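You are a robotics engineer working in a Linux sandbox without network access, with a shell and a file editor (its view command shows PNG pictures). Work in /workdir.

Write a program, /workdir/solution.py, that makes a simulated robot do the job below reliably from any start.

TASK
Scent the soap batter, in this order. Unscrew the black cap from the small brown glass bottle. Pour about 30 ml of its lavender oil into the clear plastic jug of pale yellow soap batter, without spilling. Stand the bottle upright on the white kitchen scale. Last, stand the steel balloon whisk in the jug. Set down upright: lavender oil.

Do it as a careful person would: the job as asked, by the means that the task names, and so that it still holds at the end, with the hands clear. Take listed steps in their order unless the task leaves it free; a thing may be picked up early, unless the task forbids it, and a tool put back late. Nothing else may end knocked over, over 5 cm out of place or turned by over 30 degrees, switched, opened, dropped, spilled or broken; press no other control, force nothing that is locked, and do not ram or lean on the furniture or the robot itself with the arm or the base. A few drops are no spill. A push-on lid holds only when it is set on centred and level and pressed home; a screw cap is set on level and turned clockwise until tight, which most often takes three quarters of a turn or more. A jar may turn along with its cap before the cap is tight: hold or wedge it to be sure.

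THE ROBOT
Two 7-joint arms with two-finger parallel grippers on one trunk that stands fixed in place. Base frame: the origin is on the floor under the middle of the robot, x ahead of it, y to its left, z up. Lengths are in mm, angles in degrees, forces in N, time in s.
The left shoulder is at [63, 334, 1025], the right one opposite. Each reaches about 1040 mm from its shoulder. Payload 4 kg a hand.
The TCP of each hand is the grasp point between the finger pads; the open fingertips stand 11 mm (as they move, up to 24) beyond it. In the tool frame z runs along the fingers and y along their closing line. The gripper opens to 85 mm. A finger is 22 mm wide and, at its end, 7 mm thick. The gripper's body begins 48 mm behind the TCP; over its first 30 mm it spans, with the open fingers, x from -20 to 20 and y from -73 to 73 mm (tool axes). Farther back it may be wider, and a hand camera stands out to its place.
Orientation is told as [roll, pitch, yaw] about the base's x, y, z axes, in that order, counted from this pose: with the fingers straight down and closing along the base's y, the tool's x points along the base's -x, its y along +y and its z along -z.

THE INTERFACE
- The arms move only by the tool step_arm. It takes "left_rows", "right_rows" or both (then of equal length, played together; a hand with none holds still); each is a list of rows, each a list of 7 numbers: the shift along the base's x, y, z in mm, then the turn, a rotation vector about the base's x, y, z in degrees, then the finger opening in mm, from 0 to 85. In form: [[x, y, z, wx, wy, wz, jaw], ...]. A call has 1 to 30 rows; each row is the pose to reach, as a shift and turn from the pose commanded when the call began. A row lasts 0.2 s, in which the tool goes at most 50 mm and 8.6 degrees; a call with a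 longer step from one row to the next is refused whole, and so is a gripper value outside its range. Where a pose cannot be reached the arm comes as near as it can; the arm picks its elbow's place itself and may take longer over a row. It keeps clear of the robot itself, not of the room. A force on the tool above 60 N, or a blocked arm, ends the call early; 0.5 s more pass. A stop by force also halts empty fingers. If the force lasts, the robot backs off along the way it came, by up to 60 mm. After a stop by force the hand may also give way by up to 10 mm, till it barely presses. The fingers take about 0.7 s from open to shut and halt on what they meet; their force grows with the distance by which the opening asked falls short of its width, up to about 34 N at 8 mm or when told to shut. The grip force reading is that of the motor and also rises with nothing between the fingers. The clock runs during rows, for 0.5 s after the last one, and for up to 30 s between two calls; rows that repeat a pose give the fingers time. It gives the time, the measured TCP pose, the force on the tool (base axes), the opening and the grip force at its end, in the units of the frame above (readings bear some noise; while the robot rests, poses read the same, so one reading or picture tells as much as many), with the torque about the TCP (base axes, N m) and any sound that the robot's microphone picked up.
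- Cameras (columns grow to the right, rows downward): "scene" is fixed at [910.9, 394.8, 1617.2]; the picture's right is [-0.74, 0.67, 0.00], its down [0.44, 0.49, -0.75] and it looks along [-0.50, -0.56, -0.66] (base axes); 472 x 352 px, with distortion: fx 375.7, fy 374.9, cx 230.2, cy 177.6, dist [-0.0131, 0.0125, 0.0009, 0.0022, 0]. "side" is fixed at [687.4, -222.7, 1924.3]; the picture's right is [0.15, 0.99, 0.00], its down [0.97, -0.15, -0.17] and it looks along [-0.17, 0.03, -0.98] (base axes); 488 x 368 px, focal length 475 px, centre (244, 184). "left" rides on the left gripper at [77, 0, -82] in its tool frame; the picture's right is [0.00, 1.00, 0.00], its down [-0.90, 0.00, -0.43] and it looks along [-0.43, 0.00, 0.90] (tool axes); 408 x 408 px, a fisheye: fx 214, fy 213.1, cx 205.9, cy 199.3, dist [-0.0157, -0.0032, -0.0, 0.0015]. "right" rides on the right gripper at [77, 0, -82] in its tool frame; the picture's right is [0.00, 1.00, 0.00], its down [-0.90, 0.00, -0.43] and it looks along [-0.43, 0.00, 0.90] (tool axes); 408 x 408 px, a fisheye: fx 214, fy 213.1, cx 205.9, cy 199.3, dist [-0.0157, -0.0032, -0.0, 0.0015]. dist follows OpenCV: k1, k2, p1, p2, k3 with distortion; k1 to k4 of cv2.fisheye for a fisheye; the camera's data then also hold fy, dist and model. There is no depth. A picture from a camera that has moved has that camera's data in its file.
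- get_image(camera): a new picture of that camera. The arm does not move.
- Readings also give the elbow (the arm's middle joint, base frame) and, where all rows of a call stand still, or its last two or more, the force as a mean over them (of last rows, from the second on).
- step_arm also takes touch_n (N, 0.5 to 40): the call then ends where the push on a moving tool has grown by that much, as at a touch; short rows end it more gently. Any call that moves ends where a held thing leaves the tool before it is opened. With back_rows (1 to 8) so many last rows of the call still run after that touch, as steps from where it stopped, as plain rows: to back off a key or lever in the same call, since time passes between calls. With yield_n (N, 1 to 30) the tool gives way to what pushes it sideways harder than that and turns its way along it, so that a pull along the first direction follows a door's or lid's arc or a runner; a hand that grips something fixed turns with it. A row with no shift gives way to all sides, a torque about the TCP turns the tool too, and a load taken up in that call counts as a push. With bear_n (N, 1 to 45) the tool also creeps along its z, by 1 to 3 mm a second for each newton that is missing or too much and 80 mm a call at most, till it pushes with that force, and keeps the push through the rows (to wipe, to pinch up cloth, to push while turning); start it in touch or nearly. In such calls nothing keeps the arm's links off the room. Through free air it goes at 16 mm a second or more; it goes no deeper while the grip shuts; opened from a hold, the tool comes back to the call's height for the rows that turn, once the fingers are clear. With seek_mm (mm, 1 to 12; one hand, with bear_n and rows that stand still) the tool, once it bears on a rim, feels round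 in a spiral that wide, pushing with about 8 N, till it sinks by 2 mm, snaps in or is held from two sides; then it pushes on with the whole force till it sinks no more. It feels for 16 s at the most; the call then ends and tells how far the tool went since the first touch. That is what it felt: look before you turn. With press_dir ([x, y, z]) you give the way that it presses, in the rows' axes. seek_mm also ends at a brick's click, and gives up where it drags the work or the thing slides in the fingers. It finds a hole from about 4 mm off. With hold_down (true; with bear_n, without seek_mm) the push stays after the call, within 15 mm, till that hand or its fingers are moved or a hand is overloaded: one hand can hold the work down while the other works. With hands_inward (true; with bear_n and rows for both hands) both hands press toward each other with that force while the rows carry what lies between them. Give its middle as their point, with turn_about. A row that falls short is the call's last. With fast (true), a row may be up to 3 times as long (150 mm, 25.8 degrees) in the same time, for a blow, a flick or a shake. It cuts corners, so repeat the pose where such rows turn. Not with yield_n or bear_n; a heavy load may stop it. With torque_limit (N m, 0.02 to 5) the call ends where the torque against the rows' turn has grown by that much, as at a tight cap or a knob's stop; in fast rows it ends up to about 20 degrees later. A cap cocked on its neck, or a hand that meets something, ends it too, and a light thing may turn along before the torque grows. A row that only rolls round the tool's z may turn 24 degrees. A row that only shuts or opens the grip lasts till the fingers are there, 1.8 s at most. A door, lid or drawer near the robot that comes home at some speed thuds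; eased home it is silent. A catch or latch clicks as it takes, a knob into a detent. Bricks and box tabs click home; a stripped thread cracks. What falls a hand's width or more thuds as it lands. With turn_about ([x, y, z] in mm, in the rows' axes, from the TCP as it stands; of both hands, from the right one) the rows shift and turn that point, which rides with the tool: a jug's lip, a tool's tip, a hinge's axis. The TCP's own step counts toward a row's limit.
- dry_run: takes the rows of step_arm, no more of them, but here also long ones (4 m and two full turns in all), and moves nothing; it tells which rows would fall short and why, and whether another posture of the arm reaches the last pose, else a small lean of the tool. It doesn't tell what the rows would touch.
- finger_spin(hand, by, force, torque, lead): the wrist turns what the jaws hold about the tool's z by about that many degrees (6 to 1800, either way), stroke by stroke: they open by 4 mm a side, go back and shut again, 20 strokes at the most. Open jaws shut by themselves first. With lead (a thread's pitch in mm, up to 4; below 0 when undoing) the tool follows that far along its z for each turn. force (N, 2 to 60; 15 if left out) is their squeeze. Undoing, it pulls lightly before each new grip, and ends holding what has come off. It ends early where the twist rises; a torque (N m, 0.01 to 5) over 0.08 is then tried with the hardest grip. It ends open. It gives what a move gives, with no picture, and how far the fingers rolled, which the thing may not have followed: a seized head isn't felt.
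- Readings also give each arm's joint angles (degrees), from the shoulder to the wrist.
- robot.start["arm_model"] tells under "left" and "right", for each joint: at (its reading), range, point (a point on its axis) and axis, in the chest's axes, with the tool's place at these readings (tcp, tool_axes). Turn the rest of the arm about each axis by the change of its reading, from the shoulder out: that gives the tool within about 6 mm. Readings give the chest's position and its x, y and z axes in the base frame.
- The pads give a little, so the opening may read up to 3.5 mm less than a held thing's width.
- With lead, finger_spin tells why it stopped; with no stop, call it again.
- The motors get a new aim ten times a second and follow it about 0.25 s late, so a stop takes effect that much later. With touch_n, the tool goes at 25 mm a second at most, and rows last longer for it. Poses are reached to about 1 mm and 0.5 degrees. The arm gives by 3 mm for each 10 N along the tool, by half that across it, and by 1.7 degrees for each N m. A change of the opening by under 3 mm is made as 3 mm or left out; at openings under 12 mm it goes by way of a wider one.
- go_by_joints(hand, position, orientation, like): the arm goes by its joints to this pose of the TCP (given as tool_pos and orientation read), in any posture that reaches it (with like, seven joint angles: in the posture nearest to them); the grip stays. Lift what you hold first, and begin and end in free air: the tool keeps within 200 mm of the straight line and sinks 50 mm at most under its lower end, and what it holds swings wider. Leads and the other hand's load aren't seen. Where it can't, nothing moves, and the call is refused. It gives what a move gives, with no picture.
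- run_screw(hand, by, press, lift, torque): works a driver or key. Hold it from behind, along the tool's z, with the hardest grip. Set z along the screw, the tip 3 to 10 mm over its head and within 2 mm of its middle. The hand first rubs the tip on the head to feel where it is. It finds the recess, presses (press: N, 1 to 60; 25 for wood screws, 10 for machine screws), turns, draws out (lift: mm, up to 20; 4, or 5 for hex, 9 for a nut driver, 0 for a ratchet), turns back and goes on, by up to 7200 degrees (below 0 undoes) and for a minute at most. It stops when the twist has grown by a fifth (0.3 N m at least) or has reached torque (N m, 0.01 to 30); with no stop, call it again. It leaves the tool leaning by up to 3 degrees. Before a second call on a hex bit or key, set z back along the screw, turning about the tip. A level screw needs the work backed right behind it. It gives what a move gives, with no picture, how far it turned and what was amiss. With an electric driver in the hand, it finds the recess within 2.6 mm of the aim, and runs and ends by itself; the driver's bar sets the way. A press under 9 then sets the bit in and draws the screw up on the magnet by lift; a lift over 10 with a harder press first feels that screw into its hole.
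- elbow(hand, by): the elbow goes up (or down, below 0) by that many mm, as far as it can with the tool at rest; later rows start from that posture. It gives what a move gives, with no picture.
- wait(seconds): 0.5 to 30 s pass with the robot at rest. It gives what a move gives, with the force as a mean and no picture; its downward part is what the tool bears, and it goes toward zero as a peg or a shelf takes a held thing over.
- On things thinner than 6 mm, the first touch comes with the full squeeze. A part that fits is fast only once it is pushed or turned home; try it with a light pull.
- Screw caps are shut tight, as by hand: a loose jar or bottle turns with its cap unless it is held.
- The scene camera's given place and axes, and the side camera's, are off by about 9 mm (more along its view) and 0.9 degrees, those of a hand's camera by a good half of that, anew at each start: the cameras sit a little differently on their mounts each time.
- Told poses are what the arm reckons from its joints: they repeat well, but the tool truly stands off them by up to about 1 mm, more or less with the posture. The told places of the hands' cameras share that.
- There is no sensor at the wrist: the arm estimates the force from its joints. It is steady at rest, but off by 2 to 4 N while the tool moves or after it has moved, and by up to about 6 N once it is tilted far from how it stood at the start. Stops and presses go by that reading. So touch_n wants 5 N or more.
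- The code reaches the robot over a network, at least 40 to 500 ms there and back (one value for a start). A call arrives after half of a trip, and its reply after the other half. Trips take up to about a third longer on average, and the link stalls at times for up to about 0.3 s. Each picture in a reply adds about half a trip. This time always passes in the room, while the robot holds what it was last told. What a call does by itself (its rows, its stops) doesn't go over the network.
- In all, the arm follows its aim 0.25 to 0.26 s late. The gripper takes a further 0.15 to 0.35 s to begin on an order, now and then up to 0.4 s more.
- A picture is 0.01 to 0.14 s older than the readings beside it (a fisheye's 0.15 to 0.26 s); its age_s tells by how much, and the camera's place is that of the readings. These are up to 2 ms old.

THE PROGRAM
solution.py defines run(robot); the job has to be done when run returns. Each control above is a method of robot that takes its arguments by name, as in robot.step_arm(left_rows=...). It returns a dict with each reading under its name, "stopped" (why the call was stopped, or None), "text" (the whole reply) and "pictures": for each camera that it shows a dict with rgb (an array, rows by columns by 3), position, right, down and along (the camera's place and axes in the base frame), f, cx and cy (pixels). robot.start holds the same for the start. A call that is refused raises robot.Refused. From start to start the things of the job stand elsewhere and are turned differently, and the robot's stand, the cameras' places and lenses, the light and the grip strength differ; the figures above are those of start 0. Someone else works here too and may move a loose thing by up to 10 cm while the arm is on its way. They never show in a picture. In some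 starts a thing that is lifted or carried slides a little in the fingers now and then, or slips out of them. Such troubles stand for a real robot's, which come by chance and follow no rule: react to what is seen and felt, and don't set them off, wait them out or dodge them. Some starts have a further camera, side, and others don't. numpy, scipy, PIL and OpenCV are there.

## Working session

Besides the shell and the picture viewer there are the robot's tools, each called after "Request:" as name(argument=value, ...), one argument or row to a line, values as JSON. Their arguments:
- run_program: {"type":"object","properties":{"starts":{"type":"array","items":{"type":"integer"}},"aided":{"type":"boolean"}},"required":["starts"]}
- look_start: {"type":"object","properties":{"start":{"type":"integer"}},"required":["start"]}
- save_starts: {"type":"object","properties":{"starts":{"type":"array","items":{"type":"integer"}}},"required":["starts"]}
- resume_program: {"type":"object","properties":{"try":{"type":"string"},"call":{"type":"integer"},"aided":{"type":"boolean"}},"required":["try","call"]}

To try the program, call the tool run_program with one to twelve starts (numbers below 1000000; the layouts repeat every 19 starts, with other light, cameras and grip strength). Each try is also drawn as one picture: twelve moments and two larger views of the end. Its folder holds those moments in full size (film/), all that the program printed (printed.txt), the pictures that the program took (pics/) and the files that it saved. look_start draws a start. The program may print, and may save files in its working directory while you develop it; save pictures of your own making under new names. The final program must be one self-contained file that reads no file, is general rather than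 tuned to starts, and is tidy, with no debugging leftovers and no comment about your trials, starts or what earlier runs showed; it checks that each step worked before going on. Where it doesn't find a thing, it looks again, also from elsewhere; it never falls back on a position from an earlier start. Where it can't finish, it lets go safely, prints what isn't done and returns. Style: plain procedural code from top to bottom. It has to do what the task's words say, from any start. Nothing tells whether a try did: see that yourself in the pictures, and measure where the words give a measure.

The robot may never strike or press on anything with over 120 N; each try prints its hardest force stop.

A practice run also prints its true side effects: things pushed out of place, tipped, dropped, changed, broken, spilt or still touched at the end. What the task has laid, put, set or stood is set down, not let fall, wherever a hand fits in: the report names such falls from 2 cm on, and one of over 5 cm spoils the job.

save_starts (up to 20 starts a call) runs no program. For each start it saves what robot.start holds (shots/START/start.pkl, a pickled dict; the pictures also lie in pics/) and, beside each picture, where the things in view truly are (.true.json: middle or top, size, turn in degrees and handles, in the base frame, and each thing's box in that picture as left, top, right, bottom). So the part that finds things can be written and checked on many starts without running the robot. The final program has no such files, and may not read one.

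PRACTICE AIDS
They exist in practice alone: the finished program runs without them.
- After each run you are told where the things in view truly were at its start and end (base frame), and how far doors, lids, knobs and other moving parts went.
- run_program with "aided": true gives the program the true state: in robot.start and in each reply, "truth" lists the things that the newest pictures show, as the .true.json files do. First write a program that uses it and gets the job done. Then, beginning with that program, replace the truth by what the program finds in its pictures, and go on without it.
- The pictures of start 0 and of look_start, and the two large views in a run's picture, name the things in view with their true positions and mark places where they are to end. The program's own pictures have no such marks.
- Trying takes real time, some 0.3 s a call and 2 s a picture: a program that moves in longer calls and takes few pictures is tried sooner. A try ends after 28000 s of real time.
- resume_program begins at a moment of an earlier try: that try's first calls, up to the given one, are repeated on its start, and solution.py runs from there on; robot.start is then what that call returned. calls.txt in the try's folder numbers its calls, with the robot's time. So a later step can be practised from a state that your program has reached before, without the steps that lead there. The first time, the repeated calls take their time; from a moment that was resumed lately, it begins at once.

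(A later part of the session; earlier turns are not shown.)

```bash
cd /workdir && ls && ls dev runs && cat dev/p1_base.py
```

```text
dev
pics
runs
shots
solution.py
start0
dev:
a.png
b.png
cam0.py
e1.py
e2.py
e3.py
e4.py
e5.py
e6.py
e7.py
kin0.py
lib0.py
m_left0.png
m_left1.png
m_right0.png
m_right1.png
m_scene0.png
m_scene1.png
m_side0.png
m_side1.png
mont.py
p1_base.py
p2_truth.py
p3_job.py
p8_weigh.py
p9_log.py
truth.py

runs:
002_start0
003_start0
004_start0
005_start0
006_start0
007_start0
008_start0
009_start3
010_start3
011_start1
011_start5
"""Scent the soap batter: uncap the oil, pour 30 ml, bottle on the scale, whisk in the jug.

Lengths are in mm and angles in degrees. A pose is a 4 x 4 matrix in the base frame.
`st` is a dict with the robot, its newest readings and the places of the things last seen.
A step that goes wrong raises RuntimeError.
"""
import itertools

import cv2
import numpy as np
from scipy import ndimage, optimize
from scipy.spatial.transform import Rotation

UP = np.array([0.0, 0.0, 1.0])
FINGERS_DOWN = np.diag([-1.0, 1.0, -1.0])
OTHER = {"left": "right", "right": "left"}

# Sizes of the things; heights are counted from the table top.
TABLE = 800.0
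BOTTLE_RADIUS, BOTTLE_HEIGHT, NECK_RADIUS = 20.0, 85.0, 10.3
CAP_RADIUS, CAP_HEIGHT, CAP_TOP = 14.3, 15.0, 88.0
JUG_RADIUS, JUG_HEIGHT, JUG_REACH = 54.0, 120.0, 102.0
SCALE_HALF_LENGTH, SCALE_HALF_WIDTH, SCALE_HEIGHT, PAN_OFFSET = 110.0, 85.0, 18.0, 18.0
WHISK_LENGTH, BALLOON_RADIUS, HANDLE_RADIUS, WHISK_SLOPE = 206.0, 23.0, 9.0, 4.7


# ---------------------------------------------------------------- geometry

def heading(azimuth):
    return np.array([np.cos(np.radians(azimuth)), np.sin(np.radians(azimuth)), 0.0])


def azimuth_of(vector):
    return np.degrees(np.arctan2(vector[1], vector[0]))


def angle_apart(a, b):
    return abs((a - b + 180.0) % 360.0 - 180.0)


def turn(vector):
    return Rotation.from_rotvec(np.asarray(vector, float), degrees=True).as_matrix()


def turn_between(a, b):
    return Rotation.from_matrix(b[:3, :3] @ a[:3, :3].T).as_rotvec(degrees=True)


def pose_at(place, axes, point=(0.0, 0.0, 0.0)):
    """The pose with these axes that brings a point of the tool frame to this place."""
    pose = np.eye(4)
    pose[:3, :3] = axes
    pose[:3, 3] = np.asarray(place, float) - axes @ np.asarray(point, float)
    return pose


def shifted(pose, by):
    return pose_at(pose[:3, 3] + by, pose[:3, :3])


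def placed(pose, points):
    return np.asarray(points, float) @ pose[:3, :3].T + pose[:3, 3]


def blend(a, b, share):
    return pose_at(a[:3, 3] + share * (b[:3, 3] - a[:3, 3]), turn(share * turn_between(a, b)) @ a[:3, :3])


def facing(azimuth, dip):
    """Tool axes with the fingers toward an azimuth, dipped below level, and the camera on top."""
    z = heading(azimuth) * np.cos(np.radians(dip)) - UP * np.sin(np.radians(dip))
    y = heading(azimuth - 90.0)
    return np.column_stack([np.cross(y, z), y, z])


# ---------------------------------------------------------------- moving

def tool(st, hand):
    axes = Rotation.from_euler("xyz", st["now"][hand + "_orientation"], degrees=True).as_matrix()
    return pose_at(st["now"][hand + "_tool_pos"], axes @ FINGERS_DOWN)


def joints(st, hand):
    return np.array(st["now"][hand + "_joint angles"], float)


def opening(st, hand):
    return st["now"][hand + "_gripper_width"]


def holds(st, hand, width):
    return st["jaw"][hand] == 0 and width - 5.0 < opening(st, hand) < width + 3.0


def is_near(a, b, mm, degrees):
    return np.linalg.norm(a[:3, 3] - b[:3, 3]) < mm and np.linalg.norm(turn_between(a, b)) < degrees


def rest(st, seconds):
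    st["now"].update(st["robot"].wait(seconds=seconds))


def step(st, hand, poses, mm=25.0, degrees=6.0, ease=False, **options):
    """Move through the poses, at most mm and degrees a row. Returns why it stopped early, or None."""
    aims = [st["aim"][hand]]
    for goal in poses:
        begin = aims[-1]
        need = max(np.linalg.norm(goal[:3, 3] - begin[:3, 3]) / mm,
                   np.linalg.norm(turn_between(begin, goal)) / degrees, 1.0)
        shares = np.linspace(0.0, 1.0, int(np.ceil(need * (1.6 if ease else 1.0))) + 1)[1:]
        aims += [blend(begin, goal, (1.0 - np.cos(np.pi * s)) / 2.0 if ease else s) for s in shares]
    for first in range(0, len(aims) - 1, 30):
        begin, part = aims[first], aims[first + 1:first + 31]
        rows = [[*(aim[:3, 3] - begin[:3, 3]).tolist(), *turn_between(begin, aim).tolist(), st["jaw"][hand]]
                for aim in part]
        reply = st["robot"].step_arm(**{hand + "_rows": rows}, **options)
        st["now"].update(reply)
        followed = not reply["stopped"] and is_near(tool(st, hand), part[-1], 8.0, 4.0)
        st["aim"][hand] = part[-1] if followed else tool(st, hand)
        if not followed:
            return reply["stopped"] or "the arm fell short of its aim"
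    return None


def move(st, hand, poses, **options):
    stopped = step(st, hand, poses, **options)
    if stopped:
        raise RuntimeError(stopped)


def set_jaw(st, hand, width):
    st["jaw"][hand] = float(width)
    step(st, hand, [st["aim"][hand]])


def lower_until_touch(st, hand, most):
    """Go straight down until the tool meets something. Returns whether it did."""
    return step(st, hand, [shifted(st["aim"][hand], -most * UP)], mm=2.5, touch_n=6) is not None


# ---------------------------------------------------------------- planning

# Balls [x, y, z, radius] in the tool frame that cover the hand behind its fingers.
HAND_BALLS = np.array([
    [0, 52, -55, 19], [0, -52, -55, 19], [0, 52, -80, 19], [0, -52, -80, 19], [0, 0, -72, 24],
    [0, 0, -122, 40], [0, 0, -160, 42], [0, 0, -205, 40], [-41, 0, -102, 16], [-41, 0, -116, 16],
    [80, 0, -102, 21], [54, 30, -157, 20], [54, -30, -157, 20]], float)
FINGER_COUNT = 4
HAND_COUNT = FINGER_COUNT + len(HAND_BALLS)
NO_LOAD = np.zeros((0, 4))


def forward(st, hand, q):
    """For each row of joint angles: the TCP, the tool's axes, and each joint's point and axis."""
    arm, chest = st["arms"][hand], st["chest"]
    axes, origin = np.tile(chest[:3, :3], (len(q), 1, 1)), np.tile(chest[:3, 3], (len(q), 1))
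    points, lines = [], []
    for i in range(7):
        line, point = np.array(arm["axis"][i]) / np.linalg.norm(arm["axis"][i]), np.array(arm["point"][i])
        points.append(axes @ point + origin)
        lines.append(axes @ line)
        skew, angle = np.cross(np.eye(3), line), np.radians(q[:, i] - arm["at"][i])[:, None, None]
        axes = axes @ (np.eye(3) + np.sin(angle) * skew + (1.0 - np.cos(angle)) * (skew @ skew))
        origin = points[-1] - axes @ point
    return axes @ arm["tcp"] + origin, axes @ np.transpose(arm["tool_axes"]), np.stack(points, 1), np.stack(lines, 1)


def inverse(st, hand, poses, q, rounds):
    """Bring each posture to its pose with least joint motion, as the arm does. Also gives the miss."""
    low, high = np.transpose(st["arms"][hand]["range"])
    for _ in range(rounds):
        tcp, axes, points, lines = forward(st, hand, q)
        twist = Rotation.from_matrix(poses[:, :3, :3] @ axes.transpose(0, 2, 1)).as_rotvec()
        error = np.hstack([(poses[:, :3, 3] - tcp) / 300.0, twist])
        slopes = np.concatenate([np.cross(lines, tcp[:, None] - points) / 300.0, lines], 2)
        normal = slopes.transpose(0, 2, 1) @ slopes + 1e-3 * np.eye(6)
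        change = (slopes @ np.linalg.solve(normal, error[..., None]))[..., 0]
        q = np.clip(q + np.degrees(change / np.maximum(1.0, 2.0 * np.abs(change).max(1, keepdims=True))), low, high)
    return q, 300.0 * np.linalg.norm(error, axis=1)


def arm_balls(st, hand, q, jaw):
    """Centres and radii of balls that cover the fingers, the hand and then the links, for each posture."""
    tcp, axes, points, _ = forward(st, hand, q)
    fingers = [[0, side * (jaw / 2 + out), z, radius] for out, z, radius in ((5, 3, 14), (15, -28, 19)) for side in (1, -1)]
    balls = np.vstack([fingers, HAND_BALLS, [[0, 0, -255, 48]]])
    shoulder, elbow, wrist = points[:, 1], points[:, 3], points[:, 5]
    links = [a + share * (b - a) for a, b in ((wrist, elbow), (elbow, shoulder)) for share in np.arange(5) / 5]
    centres = np.concatenate([balls[:, :3] @ axes.transpose(0, 2, 1) + tcp[:, None], np.stack(links, 1)], 1)
    return centres, np.concatenate([balls[:, 3], np.full(len(links), 60.0)])


def gap_to_block(points, place, azimuth, half_length, half_width, rounding, height):
    """Distance of points from an upright block with rounded corners that stands on the table."""
    offset = points - place
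    along = np.maximum(np.abs(offset @ heading(azimuth)) - half_length, 0.0)
    across = np.maximum(np.abs(offset @ heading(azimuth + 90.0)) - half_width, 0.0)
    beside, above = np.hypot(along, across) - rounding, points[..., 2] - TABLE - height
    return np.where((beside > 0) & (above > 0), np.hypot(beside, above), np.maximum(beside, above))


def gap_to_things(st, points, ignore=()):
    """Distance of points from the nearest thing that is known to be on the table."""
    shapes = {"bottle": [(0, 0, BOTTLE_RADIUS, CAP_TOP)], "cap": [(0, 0, CAP_RADIUS, CAP_HEIGHT)],
              "jug": [(0, 0, JUG_RADIUS, JUG_HEIGHT), (JUG_REACH - 18, 0, 18, JUG_HEIGHT)],
              "scale": [(SCALE_HALF_LENGTH, SCALE_HALF_WIDTH, 0, SCALE_HEIGHT + 3)],
              "whisk": [(WHISK_LENGTH / 2 - BALLOON_RADIUS, 0, BALLOON_RADIUS, 2 * BALLOON_RADIUS)]}
    gap = np.full(points.shape[:-1], 500.0)
    for name, thing in st["things"].items():
        if name not in ignore:
            for shape in shapes[name]:
                gap = np.minimum(gap, gap_to_block(points, thing["place"], thing["azimuth"], *shape))
    return gap


def clearances(st, hand, q, jaw, ignore=(), hands_meet=False):
    """For each posture the gaps: hand to table and things, links to them, and arm to the robot itself."""
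    centres, radii = arm_balls(st, hand, q, jaw)
    room = np.minimum(gap_to_things(st, centres, ignore), centres[..., 2] - TABLE) - radii
    others, other_radii = arm_balls(st, OTHER[hand], joints(st, OTHER[hand])[None], opening(st, OTHER[hand]))
    squares = (centres ** 2).sum(2)[..., None] + (others[0] ** 2).sum(1) - 2.0 * centres @ others[0].T
    apart = np.sqrt(np.maximum(squares, 0.0)) - radii[:, None] - other_radii
    if hands_meet:
        apart[:, :HAND_COUNT, :HAND_COUNT] = np.inf
    robot = np.minimum(apart.min(2), np.linalg.norm(centres[..., :2] - st["chest"][:2, 3], axis=2) - 50.0 - radii)
    for shoulder in st["shoulders"].values():
        column = gap_to_block(centres[:, :HAND_COUNT + 3], shoulder, 0, 0, 0, 55, shoulder[2] + 55 - TABLE)
        robot[:, :HAND_COUNT + 3] = np.minimum(robot[:, :HAND_COUNT + 3], column - radii[:HAND_COUNT + 3])
    return room[:, :HAND_COUNT].min(1), room[:, HAND_COUNT:].min(1), robot.min(1)


def plan(st, hand, paths, costs, jaw, from_here=False, seeds=10, **allow):
    """Rank paths (equally long lists of poses) by cost, joint room and clearance.

    Gives (cost, number of the path, posture at its first pose) for each one the arm can follow, best first.
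    """
    paths = np.array(paths)
    low, high = np.transpose(st["arms"][hand]["range"])
    which = np.repeat(np.arange(len(paths)), 1 if from_here else seeds)
    q = np.tile(joints(st, hand), (len(which), 1))
    if not from_here:
        fresh = np.arange(len(which)) % seeds > 0
        q[fresh] = st["random"].uniform([-70, 0, -60, 40, -130, -90, -170], [90, 60, 60, 130, 130, 90, 170], (fresh.sum(), 7))
        q = inverse(st, hand, paths[which, 0], q, 22)[0]
    first = q.copy()
    cost = np.asarray(costs, float)[which] + 0.01 * np.abs(q - joints(st, hand)).sum(1)
    worst = np.zeros(len(which))
    for k in range(paths.shape[1]):
        before = q
        q, miss = inverse(st, hand, paths[which, k], q, 6)
        hand_gap, link_gap, robot_gap = clearances(st, hand, q, jaw, **allow)
        joint_room = np.minimum(q - low, high - q)
        elbow_height = forward(st, hand, q)[2][:, 3, 2]
        worst = np.maximum(worst, (np.maximum(35.0 - joint_room, 0.0) ** 2).sum(1) / 30.0
                           + 1.5 * np.maximum(20.0 - hand_gap, 0.0) + 0.3 * np.maximum(80.0 - link_gap, 0.0)
                           + 0.5 * np.maximum(80.0 - robot_gap, 0.0) + 0.05 * np.maximum(1250.0 - elbow_height, 0.0))
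        cost = cost + 0.02 * np.abs(q - before).sum(1)
        good = (miss < 1.0) & (joint_room.min(1) > 4.0) & (hand_gap > 2.0) & (link_gap > 15.0) & (robot_gap > 20.0)
        which, q, first, cost, worst = which[good], q[good], first[good], cost[good], worst[good]
        if not good.any():
            return []
    order = np.argsort(cost + worst)
    order = order[np.sort(np.unique(which[order], return_index=True)[1])]
    return [(cost[i] + worst[i], which[i], first[i]) for i in order]


def swing_is_clear(st, hand, q, load):
    """Whether the postures keep the arm and its load off the robot and high over all on the table."""
    tcp, axes, _, _ = forward(st, hand, q)
    centres, radii = arm_balls(st, hand, q, opening(st, hand))
    carried = load[:, :3] @ axes.transpose(0, 2, 1) + tcp[:, None]
    centres, radii = np.concatenate([centres, carried], 1), np.concatenate([radii, load[:, 3]])
    over_clutter = (centres[..., 0] + radii > 700.0) & (centres[..., 1] + radii > 60.0)
    height = (centres[..., 2] - radii - TABLE - np.where(over_clutter, 250.0, JUG_HEIGHT + 25.0)).min(1)
    robot_gap = clearances(st, hand, q, opening(st, hand))[2] - 50.0
    ahead = np.concatenate([tcp[:, None], carried], 1)[..., 0].min(1) - 230.0
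    return all(gap.min() >= min(0.0, gap[0] - 3.0, gap[-1] - 3.0) for gap in (height, robot_gap, ahead))


def travel(st, hand, goal, posture, load=NO_LOAD):
    """Swing the arm by its joints, through free air, to a pose in a chosen posture."""
    low, high = np.transpose(st["arms"][hand]["range"])
    shares = np.linspace(0.0, 1.0, 17)[1:, None]
    refusals = 0
    for spread in np.linspace(0.0, 90.0, 900):
        begin = joints(st, hand)
        via = np.clip((begin + posture) / 2.0 + st["random"].normal(0.0, spread + 8.0 * refusals, 7), low + 8.0, high - 8.0)
        route = np.vstack([begin, begin + shares * (via - begin), via + shares * (posture - via)])
        if not swing_is_clear(st, hand, route, load):
            continue
        try:
            follow_route(st, hand, route, load)
            return move(st, hand, [goal])
        except st["robot"].Refused:
            refusals += 1
            if refusals > 8:
                break
    raise RuntimeError("no free way for the %s arm" % hand)


def follow_route(st, hand, route, load):
    """Go along a list of postures in legs that are each nearly straight and clear."""
    tcp, axes, _, _ = forward(st, hand, route)
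    at = 0
    while at < len(route) - 1:
        for to in range(len(route) - 1, at, -1):
            leg = np.linspace(route[at], route[to], 17)
            stray = forward(st, hand, leg)[0] - np.linspace(tcp[at], tcp[to], 17)
            if np.linalg.norm(stray, axis=1).max() < 70.0 and stray[:, 2].min() > -25.0 and swing_is_clear(st, hand, leg, load):
                break
        angles = Rotation.from_matrix(axes[to] @ FINGERS_DOWN).as_euler("xyz", degrees=True)
        reply = st["robot"].go_by_joints(hand=hand, position=tcp[to].tolist(), orientation=angles.tolist(),
                                         like=route[to].tolist())
        st["now"].update(reply)
        st["aim"][hand] = pose_at(tcp[to], axes[to])
        if reply["stopped"] or not is_near(tool(st, hand), st["aim"][hand], 8.0, 4.0):
            st["aim"][hand] = tool(st, hand)
            raise RuntimeError(reply["stopped"] or "the arm fell short of its aim")
        at = to


def go_to_one_of(st, hand, poses):
    """Swing the arm to the handiest of these poses."""
    ranked = plan(st, hand, [[pose] for pose in poses], np.zeros(len(poses)), opening(st, hand), seeds=20)
    if not ranked:
        raise RuntimeError("the %s arm cannot reach a place to look from" % hand)
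    _, number, posture = ranked[0]
    if not is_near(tool(st, hand), poses[number], 5.0, 3.0):
        travel(st, hand, poses[number], posture)


def park(st, hand):
    """Take the hand to its own side of the table, high up, with its camera looking down."""
    side = np.sign(st["shoulders"][hand][1])
    go_to_one_of(st, hand, [pose_at([430.0, side * y, TABLE + 380.0], facing(0.0, 60.0)) for y in (480.0, 600.0)])
```

```bash
cd /workdir && cat dev/p3_job.py
```

```text
# ---------------------------------------------------------------- the bottle and its cap

GRIP_DIP, GRIP_HEIGHT = 25.0, 40.0
GRIP_POINT = np.array([0.0, 0.0, 6.0])
BOTTLE_AXIS = facing(0.0, GRIP_DIP).T @ UP
BOTTLE_FOOT = GRIP_POINT - GRIP_HEIGHT * BOTTLE_AXIS
BOTTLE_MOUTH = BOTTLE_FOOT + BOTTLE_HEIGHT * BOTTLE_AXIS
CAP_POINT = np.array([0.0, 0.0, 8.0])
CAP_STROKE, CAP_LEAD = 60.0, 3.5


def bottle_pose(foot, azimuth):
    """The left tool's pose when it holds the bottle upright with its foot at this place."""
    return pose_at(foot, facing(azimuth, GRIP_DIP), BOTTLE_FOOT)


def approach(grip):
    """Poses over, before and at a grip from the side."""
    before = shifted(grip, -65.0 * grip[:3, 2])
    return [shifted(before, 120.0 * UP), before, shifted(grip, -30.0 * grip[:3, 2]), grip]


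def leave_bottle(st):
    set_jaw(st, "left", 70.0)
    move(st, "left", approach(st["aim"]["left"])[1::-1], mm=15.0)


def grip_bottle(st):
    """Take the bottle round its body with the left hand, looking again at each stage of the way."""
    for _ in range(6):
        place = st["things"]["bottle"]["place"]
        azimuths = np.arange(-150.0, 41.0, 10.0)
        toward_jug = azimuth_of(st["things"]["jug"]["place"] - st["shoulders"]["left"])
        paths = [approach(bottle_pose(place, azimuth)) for azimuth in azimuths]
        ranked = plan(st, "left", paths, 0.1 * angle_apart(azimuths, toward_jug), 70.0, seeds=24, ignore=("bottle",))
        if not ranked:
            raise RuntimeError("the bottle cannot be reached")
        _, number, posture = ranked[0]
        set_jaw(st, "left", 70.0)
        travel(st, "left", paths[number][0], posture)
        for stage, leeway in ((1, 20.0), (3, 12.0), (3, 8.0)):
            seen = sight_bottle(st, look(st, "left"), place, 25.0)
            if seen is None or np.linalg.norm(seen - place) > leeway:
                break
            place = seen
            move(st, "left", [approach(bottle_pose(place, azimuths[number]))[stage]], mm=18.0)
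        else:
            set_jaw(st, "left", 46.0)
            set_jaw(st, "left", 0.0)
            if holds(st, "left", 2 * BOTTLE_RADIUS):
                st["things"]["bottle"]["place"] = place
                return
        if tool(st, "left")[2, 3] < TABLE + 150.0:
            leave_bottle(st)
        find(st, "bottle")
    raise RuntimeError("the bottle could not be gripped")


def cap_pose(st, twist, rise):
    """The right tool's pose on the cap of the held bottle, with its camera away from the left hand."""
    left = tool(st, "left")
    top = placed(left, st["cap top"]) + rise * UP
    return pose_at(top, facing(azimuth_of(left[:3, 2]) + twist, 90.0), CAP_POINT)


def reach_cap(st):
    """Bring the right hand over the cap; where it cannot get there, the left brings the bottle nearer."""
    for _ in range(4):
        over = cap_pose(st, 0.0, 35.0)
        aside = 0.5 * heading(azimuth_of(st["shoulders"]["right"] - over[:3, 3])) + 0.5 * over[:3, 0]
        path = [shifted(over, 75.0 * UP + 60.0 * aside), over, cap_pose(st, -CAP_STROKE / 2, 0.0), cap_pose(st, CAP_STROKE / 2, 0.0)]
        ranked = plan(st, "right", [path], [0.0], 42.0, seeds=60, ignore=("bottle", "jug"), hands_meet=True)
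        if ranked:
            set_jaw(st, "right", 46.0)
            travel(st, "right", path[0], ranked[0][2])
            return move(st, "right", [over], mm=20.0)
        left = st["aim"]["left"]
        raised = shifted(left, (TABLE + JUG_HEIGHT + 20.0 - placed(left, BOTTLE_FOOT)[2]) * UP)
        nearer = 0.5 * (np.array([480.0, -60.0, raised[2, 3]]) - raised[:3, 3])
        move(st, "left", [raised, shifted(raised, nearer)], ease=True)
    raise RuntimeError("the cap cannot be reached")


def unscrew_cap(st):
    """Turn the cap in short strokes, which keep the hands apart, until a light pull lifts it."""
    st["cap top"] = BOTTLE_FOOT + CAP_TOP * BOTTLE_AXIS
    left = tool(st, "left")
    seen = sight_bottle(st, look(st, "left"), placed(left, BOTTLE_FOOT), 5.0)
    if seen is not None:
        st["cap top"] = placed(np.linalg.inv(left), seen + CAP_TOP * UP) * [1.0, 0.0, 1.0]
    reach_cap(st)
    for stroke in range(18):
        rise = min(stroke * CAP_STROKE / 360.0, 1.0) * CAP_LEAD
        move(st, "right", [cap_pose(st, -CAP_STROKE / 2, rise)], mm=10.0, degrees=8.0)
        set_jaw(st, "right", 0.0)
        if not holds(st, "right", 2 * CAP_RADIUS):
            raise RuntimeError("the fingers did not close on the cap")
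        rise += CAP_STROKE / 360.0 * CAP_LEAD
        move(st, "right", [cap_pose(st, CAP_STROKE / 2, rise)], degrees=8.0)
        if (stroke + 1) * CAP_STROKE >= 360.0:
            held = st["aim"]["right"]
            if step(st, "right", [shifted(held, 9.0 * UP)], mm=2.0, touch_n=8) is None and holds(st, "right", 2 * CAP_RADIUS):
                move(st, "right", [shifted(held, 22.0 * UP), cap_pose(st, 0.0, 30.0)], mm=8.0)
                if holds(st, "right", 2 * CAP_RADIUS) and holds(st, "left", 2 * BOTTLE_RADIUS):
                    return
                raise RuntimeError("the cap or the bottle slipped as the cap came off")
            move(st, "right", [held], mm=3.0)
        set_jaw(st, "right", 40.0)
    raise RuntimeError("the cap did not come off")


def put_cap_down(st):
    """Set the cap on a bare spot of the table near the bottle."""
    start = st["aim"]["right"]
    ahead = azimuth_of(start[:3, 0])
    paths, costs = [], []
    for swerve, distance, twist in itertools.product(range(-90, 91, 15), (90.0, 120.0, 160.0, 210.0), (-45.0, 0.0, 45.0)):
        spot = start[:3, 3] + distance * heading(ahead + swerve)
        spot[2] = TABLE
        if not is_bare(st, spot):
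            continue
        down = pose_at(spot + CAP_HEIGHT * UP, facing(ahead + twist, 90.0), CAP_POINT)
        over = shifted(down, (start[2, 3] - down[2, 3]) * UP)
        paths.append([over, blend(over, down, 0.5), down])
        costs.append(0.05 * distance + 0.05 * abs(twist) + 0.4 * max(80.0 - gap_to_things(st, spot), 0.0))
    ranked = plan(st, "right", paths, costs, 45.0, from_here=True) if paths else []
    if not ranked:
        raise RuntimeError("there is no free spot for the cap")
    over, _, down = paths[ranked[0][1]]
    move(st, "right", [over, shifted(down, 14.0 * UP)], mm=20.0)
    lower_until_touch(st, "right", 20.0)
    set_jaw(st, "right", 45.0)
    st["things"]["cap"] = {"place": down[:3, 3], "azimuth": 0.0}
    rise_clear(st, "right")


def rise_clear(st, hand):
    """Lift an empty hand straight up, then on toward its shoulder until it is over all on the table."""
    low = shifted(st["aim"][hand], 40.0 * UP)
    inward = st["shoulders"][hand] - low[:3, 3]
    nearer = np.clip(np.hypot(*inward[:2]) - 620.0, 0.0, 70.0) * heading(azimuth_of(inward))
    step(st, hand, [low, shifted(low, max(TABLE + 200.0 - low[2, 3], 0.0) * UP + nearer)])


# ---------------------------------------------------------------- pouring

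POUR_ML = 30.0
LIP_HEIGHT = JUG_HEIGHT + 62.0


def pour_pose(st, azimuth, side, tilt):
    """The left tool's pose with the bottle tilted to one side of the hand and its lip over the batter."""
    way = heading(azimuth + side * 75.0)
    upright = facing(azimuth, GRIP_DIP)
    lip = BOTTLE_MOUTH + NECK_RADIUS * upright.T @ way
    place = st["things"]["jug"]["place"] - 8.0 * way + (LIP_HEIGHT + 45.0 * max(1.0 - (tilt / 56.0) ** 2, 0.0)) * UP
    return pose_at(place, turn(tilt * np.cross(UP, way)) @ upright, lip)


def bottle_tilt(st):
    return np.degrees(np.arccos((tool(st, "left")[:3, :3] @ BOTTLE_AXIS)[2]))


def lifted(pose):
    """The left tool's pose with the upright bottle raised over the jug's rim."""
    return shifted(pose, (TABLE + JUG_HEIGHT + 22.0 - placed(pose, BOTTLE_FOOT)[2]) * UP)


def carry_to_jug(st):
    """Bring the open bottle upright over the jug. Returns the hand's azimuth and the side to tilt to."""
    high = lifted(st["aim"]["left"])
    ways = list(itertools.product(np.arange(-150.0, 21.0, 10.0), (1.0, -1.0)))
    paths = [[blend(high, pour_pose(st, *way, 0.0), share) for share in (0.0, 0.25, 0.5, 0.75)]
             + [pour_pose(st, *way, tilt) for tilt in range(0, 101, 20)] for way in ways]
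    ranked = plan(st, "left", paths, np.zeros(len(ways)), 40.0, from_here=True, ignore=("bottle",))
    if not ranked:
        raise RuntimeError("the jug cannot be reached with the bottle")
    way = ways[ranked[0][1]]
    move(st, "left", [high, pour_pose(st, *way, 0.0)], degrees=4.0, ease=True)
    return way


def pour(st):
    way = carry_to_jug(st)
    move(st, "left", [pour_pose(st, *way, tilt) for tilt in range(8, 57, 8)], degrees=4.0)
    for tilt in np.arange(56.0, 82.0, 2.0):
        move(st, "left", [pour_pose(st, *way, tilt)], degrees=1.0)
        look(st, "left"); look(st, "left")
    move(st, "left", [pour_pose(st, *way, st["random"].uniform(82, 92))], degrees=0.5)
    rest(st, 6.0)
    print("final tilt", bottle_tilt(st)); look(st, "left")
    move(st, "left", [pour_pose(st, *way, tilt) for tilt in range(72, -1, -8)], degrees=4.0)


def stand_bottle_on_scale(st):
    start = st["aim"]["left"]
    scale = st["things"]["scale"]
    foot = scale["place"] + PAN_OFFSET * heading(scale["azimuth"]) + SCALE_HEIGHT * UP
    azimuths = np.arange(-170.0, 41.0, 10.0)
    paths = [[blend(start, lifted(bottle_pose(foot, azimuth)), share) for share in (0.25, 0.5, 0.75, 1.0)]
             + approach(bottle_pose(foot, azimuth))[::-1] for azimuth in azimuths]
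    ranked = plan(st, "left", paths, np.zeros(len(paths)), 70.0, from_here=True, ignore=("bottle",))
    if not ranked:
        raise RuntimeError("the scale cannot be reached with the bottle")
    down = bottle_pose(foot, azimuths[ranked[0][1]])
    move(st, "left", [lifted(down)], degrees=4.0, ease=True)
    look(st, "left")
    move(st, "left", [shifted(down, 22.0 * UP)], ease=True)
    look(st, "left")
    if not lower_until_touch(st, "left", 32.0):
        raise RuntimeError("the bottle did not meet the scale")
    move(st, "left", [shifted(st["aim"]["left"], 0.5 * UP)])
    leave_bottle(st)
    look(st, "left")
    st["things"]["bottle"] = {"place": foot, "azimuth": 0.0}


# ---------------------------------------------------------------- the whisk

WHISK_JAW, WHISK_LEAN = 34.0, 26.0


def whisk_frame(whisk):
    """Pose of the lying whisk: the origin in the middle of its balloon, x toward the handle, z down."""
    axes = facing(whisk["azimuth"] + 180.0, 90.0 + WHISK_SLOPE)
    return pose_at(whisk["place"] + (WHISK_LENGTH / 2 - BALLOON_RADIUS) * heading(whisk["azimuth"]) + BALLOON_RADIUS * UP, axes)


def whisk_grip(whisk, along, pitch, roll):
    """A grip on the handle with the fingertips just over the table, and how far they pass its axis."""
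    frame = whisk_frame(whisk)
    axes = frame[:3, :3] @ turn([roll, 0.0, 0.0]) @ turn([0.0, -pitch, 0.0])
    point = placed(frame, [along, 0.0, 0.0])
    corners = np.array([[x, y, 0.0] for x in (-11.0, 11.0) for y in (-WHISK_JAW / 2 - 7.0, WHISK_JAW / 2 + 7.0)])
    bite = (point[2] + (corners @ axes[2]).min() - TABLE - 1.5) / -axes[2, 2]
    return pose_at(point, axes, [0.0, 0.0, 22.5 - bite]), bite + 1.0


def descent(st, grip):
    """Poses over, before and at a grip from above."""
    before = shifted(grip, -45.0 * grip[:3, 2])
    inward = heading(azimuth_of(st["shoulders"]["right"] - grip[:3, 3]))
    return [shifted(before, (TABLE + 200.0 - before[2, 3]) * UP + 70.0 * inward), before, grip]


def ways_into_jug(st, in_hand):
    """Paths that stand the held whisk in the jug, leaning on the rim away from the spout, and their costs."""
    jug = st["things"]["jug"]
    paths, costs = [], []
    grip = np.linalg.inv(in_hand)
    unroll = np.degrees(np.arctan2(grip[1, 2], grip[2, 2]))
    for off_handle, spin in itertools.product(range(-100, 101, 25), range(-90, 91, 30)):
        lean = jug["azimuth"] + off_handle
        axes = facing(lean, WHISK_LEAN) @ turn([spin + unroll, 0.0, 0.0])
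        down = pose_at(jug["place"] - 7.0 * heading(lean) + (BALLOON_RADIUS + 4.0) * UP, axes) @ grip
        paths.append([shifted(down, (JUG_HEIGHT + 30.0) * UP), shifted(down, 60.0 * UP), down, shifted(down, 25.0 * UP - 70.0 * down[:3, 2])])
        costs.append(0.08 * abs(off_handle) + 0.1 * abs(spin))
    return paths, costs


def whisk_balls(in_hand):
    along = np.array([[x, 0.0, 0.0] for x in (0.0, 45.0, 90.0, 135.0, 175.0)])
    return np.column_stack([placed(in_hand, along), [BALLOON_RADIUS, 18.0, 12.0, 12.0, 12.0]])


def choose_whisk_grip(st):
    whisk = st["things"]["whisk"]
    styles = list(itertools.product((135.0, 150.0), (-20.0, -10.0, 0.0, 10.0, 20.0, 30.0), (-20.0, -12.0, -6.0, 0.0, 6.0, 12.0, 20.0)))
    styles = [style for style in styles if whisk_grip(whisk, *style)[1] > 3.0]
    grips = [whisk_grip(whisk, *style) for style in styles]
    ranked = plan(st, "right", [descent(st, grip) for grip, _ in grips], [-6.0 * bite for _, bite in grips], WHISK_JAW, ignore=("whisk",))
    for _, number, posture in ranked[:6]:
        in_hand = np.linalg.inv(grips[number][0]) @ whisk_frame(whisk)
        if plan(st, "right", *ways_into_jug(st, in_hand), WHISK_JAW, ignore=("whisk",)):
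            print("grip", styles[number], grips[number][1])
            return styles[number], posture
    raise RuntimeError("the whisk cannot be reached")


def stand_whisk_in_jug(st):
    style, posture = choose_whisk_grip(st)
    grip = whisk_grip(st["things"]["whisk"], *style)[0]
    set_jaw(st, "right", 85.0)
    path = descent(st, grip)
    travel(st, "right", path[0], posture)
    look(st, "right")
    move(st, "right", [path[1]])
    look(st, "right")
    set_jaw(st, "right", WHISK_JAW)
    move(st, "right", [path[2]], mm=10.0)
    set_jaw(st, "right", 0.0)
    look(st, "right")
    in_hand = np.linalg.inv(tool(st, "right")) @ whisk_frame(st["things"]["whisk"])
    move(st, "right", path[1::-1], mm=20.0)
    paths, costs = ways_into_jug(st, in_hand)
    _, number, posture = plan(st, "right", paths, costs, WHISK_JAW, seeds=20, ignore=("whisk",))[0]
    over, _, down, away = paths[number]
    travel(st, "right", over, posture, whisk_balls(in_hand))
    look(st, "right")
    move(st, "right", [shifted(down, 30.0 * UP)], mm=15.0)
    lower_until_touch(st, "right", 45.0)
    print("touch", tool(st, "right")[2, 3] - down[2, 3]); look(st, "right")
    move(st, "right", [shifted(st["aim"]["right"], 1.0 * UP)])
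    set_jaw(st, "right", 26.0)
    set_jaw(st, "right", 60.0)
    move(st, "right", [away], mm=12.0)
    look(st, "right")
    rise_clear(st, "right")


# ---------------------------------------------------------------- the job

def new_state(robot):
    start = robot.start
    st = {"robot": robot, "now": dict(start), "arms": start["arm_model"], "things": {}, "mounts": {}, "white": {},
          "chest": pose_at(start["chest position"], np.transpose(start["chest axes"])),
          "cameras": list(start["pictures"]), "random": np.random.default_rng(0)}
    st["aim"] = {hand: tool(st, hand) for hand in OTHER}
    st["jaw"] = {hand: 85.0 for hand in OTHER}
    st["shoulders"] = {hand: placed(st["chest"], st["arms"][hand]["point"][1]) for hand in OTHER}
    return st


def run(robot):
    st = new_state(robot)
    survey(st)
    grip_bottle(st)
    unscrew_cap(st)
    put_cap_down(st)
    find(st, "jug")
    park(st, "right")
    pour(st)
    stand_bottle_on_scale(st)
    find(st, "whisk")
    stand_whisk_in_jug(st)
```

```bash
cd /workdir && cat dev/p2_truth.py dev/p8_weigh.py dev/p9_log.py dev/truth.py dev/mont.py dev/cam0.py; ls runs/011_start1 runs/011_start1/* | head -60; cat runs/011_start1/printed.txt
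```

```text
def look(st, name):
    r = st["robot"].get_image(camera=name); use_truth(st, r.get("truth", [])); return r["pictures"][name]
def use_truth(st, T):
    for t in T:
        n = {"lavender oil bottle":"bottle","plastic funnel jug":"jug","kitchen scale pan":"scale","large balloon whisk":"whisk"}.get(t["name"])
        if not n: continue
        p = np.array(t.get("centre", t.get("top"))); p[2] = TABLE; a = t["yaw"]
        if n == "scale": a += 90; p -= PAN_OFFSET * heading(a)
        if n == "jug": p += 5 * heading(a)
        st["things"][n] = {"place": p, "azimuth": a}
def sight_bottle(st, view, near, reach): return st["things"]["bottle"]["place"]
def is_bare(st, spot): return spot[0] > st["things"]["scale"]["place"][0] - 80
def over(st, hand, place, height):
    ahead = azimuth_of(place - st["shoulders"][hand])
    go_to_one_of(st, hand, [pose_at(place + height * UP - (height * np.tan(np.radians(75 - dip))) * heading(ahead + a), facing(ahead + a, dip), [77, 0, -82]) for a in (-60, -30, 0, 30, 60) for dip in (65, 50)])
def find(st, name):
    hand = "left" if name in ("bottle", "scale") else "right"
    set_jaw(st, hand, 85)
    over(st, hand, st["things"][name]["place"], 300); look(st, hand)
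def survey(st):
    use_truth(st, st["robot"].start["truth"])
    go_to_one_of(st, "right", [pose_at([400, -330, TABLE + 350], facing(0, 62))])
    go_to_one_of(st, "left", [pose_at([400, 130, TABLE + 350], facing(0, 62))])
    for c in st["cameras"]: look(st, c)
    find(st, "scale"); find(st, "jug"); park(st, "right")


def _read_scale(st):
    sc = st["things"]["scale"]; d = sc["place"] - 84 * heading(sc["azimuth"])
    go_to_one_of(st, "right", [pose_at(d + 300 * UP - 200 * heading(a), facing(a, 45), [77, 0, -82]) for a in (50, 70, 90)])
    st["robot"].get_image(camera="right")
_pour = pour
def pour(st):
    _stand(st); _read_scale(st); park(st, "right")
    g = shifted(st["aim"]["left"], -120 * UP); g = shifted(g, 65 * g[:3, 2]); move(st, "left", approach(g)[1:], mm=18); set_jaw(st, "left", 46); set_jaw(st, "left", 0)
    _pour(st)
_stand = stand_bottle_on_scale
def stand_bottle_on_scale(st):
    _stand(st); park(st, "left"); _read_scale(st)


import pickle, sys, time, traceback
_run = run
class _Spy:
    def __init__(s, robot):
        s.r, s.start, s.Refused, s.pics, s.now, s.last, s.log = robot, robot.start, robot.Refused, [], dict(robot.start), {}, open('log.txt', 'w')
    def __getattr__(s, name):
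        def call(**kw):
            tag = '/'.join(f.name for f in traceback.extract_stack()[:-1] if f.filename.endswith('solution.py') and f.name not in ('run', '<listcomp>'))
            try: r = getattr(s.r, name)(**kw)
            except s.Refused as e:
                print('REFUSED', tag, e); print('REFUSED', tag, e, kw, file=s.log); raise
            if name == 'get_image':
                state = {k: v for k, v in s.now.items() if k not in ('pictures', 'text', 'truth', 'arm_model')}
                s.pics.append(dict(r['pictures'][kw['camera']], cam=kw['camera'], tag=tag, truth=r.get('truth'), state=state))
                print('  pic', len(s.pics) - 1, kw['camera'], tag, file=s.log)
                for t in r.get('truth') or []:
                    if any(k in t['name'] for k in ('lavender', 'jug', 'whisk', 'pan')):
                        v = (t.get('centre', t.get('top')), t['yaw'], t.get('tilt'))
                        if s.last.get(t['name']) != v: print('      truth', t['name'], v, file=s.log)
                        s.last[t['name']] = v
            else:
                s.now.update(r); h = kw.get('hand', 'right' if 'right_rows' in kw else 'left')
                extra = [l for l in r['text'].split('\n') if not l.startswith(('left', 'right', 'chest', 'time'))]
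                if h + '_tool_pos' in r: print(r.get('time'), tag, h, r[h + '_tool_pos'], r[h + '_orientation'], 'F', r[h + '_force'], 'w', r[h + '_gripper_width'], 'q', [round(a) for a in r[h + '_joint angles']], extra or '', file=s.log)
                if extra and 'as much as was asked' not in extra[0]: print('NOTE', r.get('time'), tag, extra)
            s.log.flush()
            return r
        return call
def run(robot):
    spy = _Spy(robot)
    try: _run(spy)
    finally:
        pickle.dump(spy.pics, open('pics.pkl', 'wb')); pickle.dump(robot.start, open('start.pkl', 'wb'))
import json,glob,pickle
def truth(s):
    T={}
    for f in sorted(glob.glob(f'/workdir/shots/{s}/pics/*.true.json')):
        for t in json.load(open(f))['things']:
            T.setdefault(t['name'],dict(t,cams=[]))['cams'].append(f.split('_')[-1].split('.')[0])
    return T
def start(s): return pickle.load(open(f'/workdir/shots/{s}/start.pkl','rb'))
import sys
from PIL import Image
def mont(files,out,cols=4,scale=1,crop=None):
    ims=[Image.open(f) if isinstance(f,str) else Image.fromarray(f) for f in files]
    if crop: ims=[i.crop(crop) for i in ims]
    ims=[i.resize((int(i.width*scale),int(i.height*scale)),Image.BICUBIC) for i in ims]
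    W=max(i.width for i in ims);H=max(i.height for i in ims)
    o=Image.new('RGB',(W*cols,H*((len(ims)+cols-1)//cols)))
    for j,i in enumerate(ims): o.paste(i,((j%cols)*W,(j//cols)*H))
    o.save(out)
if __name__=='__main__':
    mont(sys.argv[4:],sys.argv[1],int(sys.argv[2]),float(sys.argv[3]))
import numpy as np, cv2
def project(c,P):
    P=np.asarray(P,float)-c['position']
    x,y,z=P@c['right'],P@c['down'],P@c['along']
    k=c.get('dist'); fy=c.get('fy',c['f'])
    if c.get('model')=='fisheye':
        r=np.hypot(x,y)+1e-9; t=np.arctan2(r,z); t2=t*t
        s=t*(1+t2*(k[0]+t2*(k[1]+t2*(k[2]+t2*k[3]))))/r
        u,v=x*s,y*s
    else:
        z=np.maximum(z,1e-3); u,v=x/z,y/z
        if k is not None:
            r2=np.minimum(u*u+v*v,2); s=1+r2*(k[0]+r2*(k[1]+r2*k[4]))
            u,v=u*s+2*k[2]*u*v+k[3]*(r2+2*u*u),v*s+k[2]*(r2+2*v*v)+2*k[3]*u*v
    return np.stack([c['f']*u+c['cx'],fy*v+c['cy']],-1)
def rect(c,o,a,b,ra,rb,res=0.5,grid=0,gamma=1):
    A,B=np.meshgrid(np.arange(ra[0],ra[1],res),np.arange(rb[0],rb[1],res))
    uv=project(c,np.array(o,float)+A[...,None]*np.array(a,float)+B[...,None]*np.array(b,float)).astype(np.float32)
    im=cv2.remap(c['rgb'],uv[...,0],uv[...,1],cv2.INTER_CUBIC)
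    if gamma!=1: im=(255*(im/255.)**gamma).astype(np.uint8)
    if grid:
        ov=im.copy()
        for g in range(-1000,1000,grid):
            if ra[0]<=g<ra[1]:
                x=int(round((g-ra[0])/res)); cv2.line(ov,(x,0),(x,9999),(0,255,255),1); cv2.putText(im,str(g),(x+1,10),0,.33,(255,0,0));cv2.putText(ov,str(g),(x+1,10),0,.33,(255,0,0))
            if rb[0]<=g<rb[1]:
                y=int(round((g-rb[0])/res)); cv2.line(ov,(0,y),(9999,y),(0,255,255),1); cv2.putText(im,str(g),(0,y-1),0,.33,(255,0,0));cv2.putText(ov,str(g),(0,y-1),0,.33,(255,0,0))
        im=cv2.addWeighted(im,.75,ov,.25,0)
    return im
runs/011_start1/calls.txt
runs/011_start1/film.png
runs/011_start1/log.txt
runs/011_start1/pics.pkl
runs/011_start1/printed.txt
runs/011_start1/solution.py
runs/011_start1/start.pkl

runs/011_start1:
calls.txt
film
film.png
log.txt
pics
pics.pkl
printed.txt
solution.py
start.pkl

runs/011_start1/film:
00_0s.png
01_22s.png
02_40s.png
03_66s.png
04_83s.png
05_100s.png
06_122s.png
07_151s.png
08_179s.png
09_224s.png
10_265s.png
11_310s.png

runs/011_start1/pics:
000_left.json
000_left.png
000_right.json
000_right.png
000_scene.json
000_scene.png
000_side.json
000_side.png
007_scene.json
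007_scene.png
008_right.json
008_right.png
009_left.json
009_left.png
010_side.json
010_side.png
015_left.json
015_left.png
020_right.json
020_right.png
030_left.json
030_left.png
033_left.json
033_left.png
035_left.json
035_left.png
final tilt 82.17177541822652
grip (135.0, 0.0, 0.0) 10.56915510711754
touch -3.5433309566159323
```

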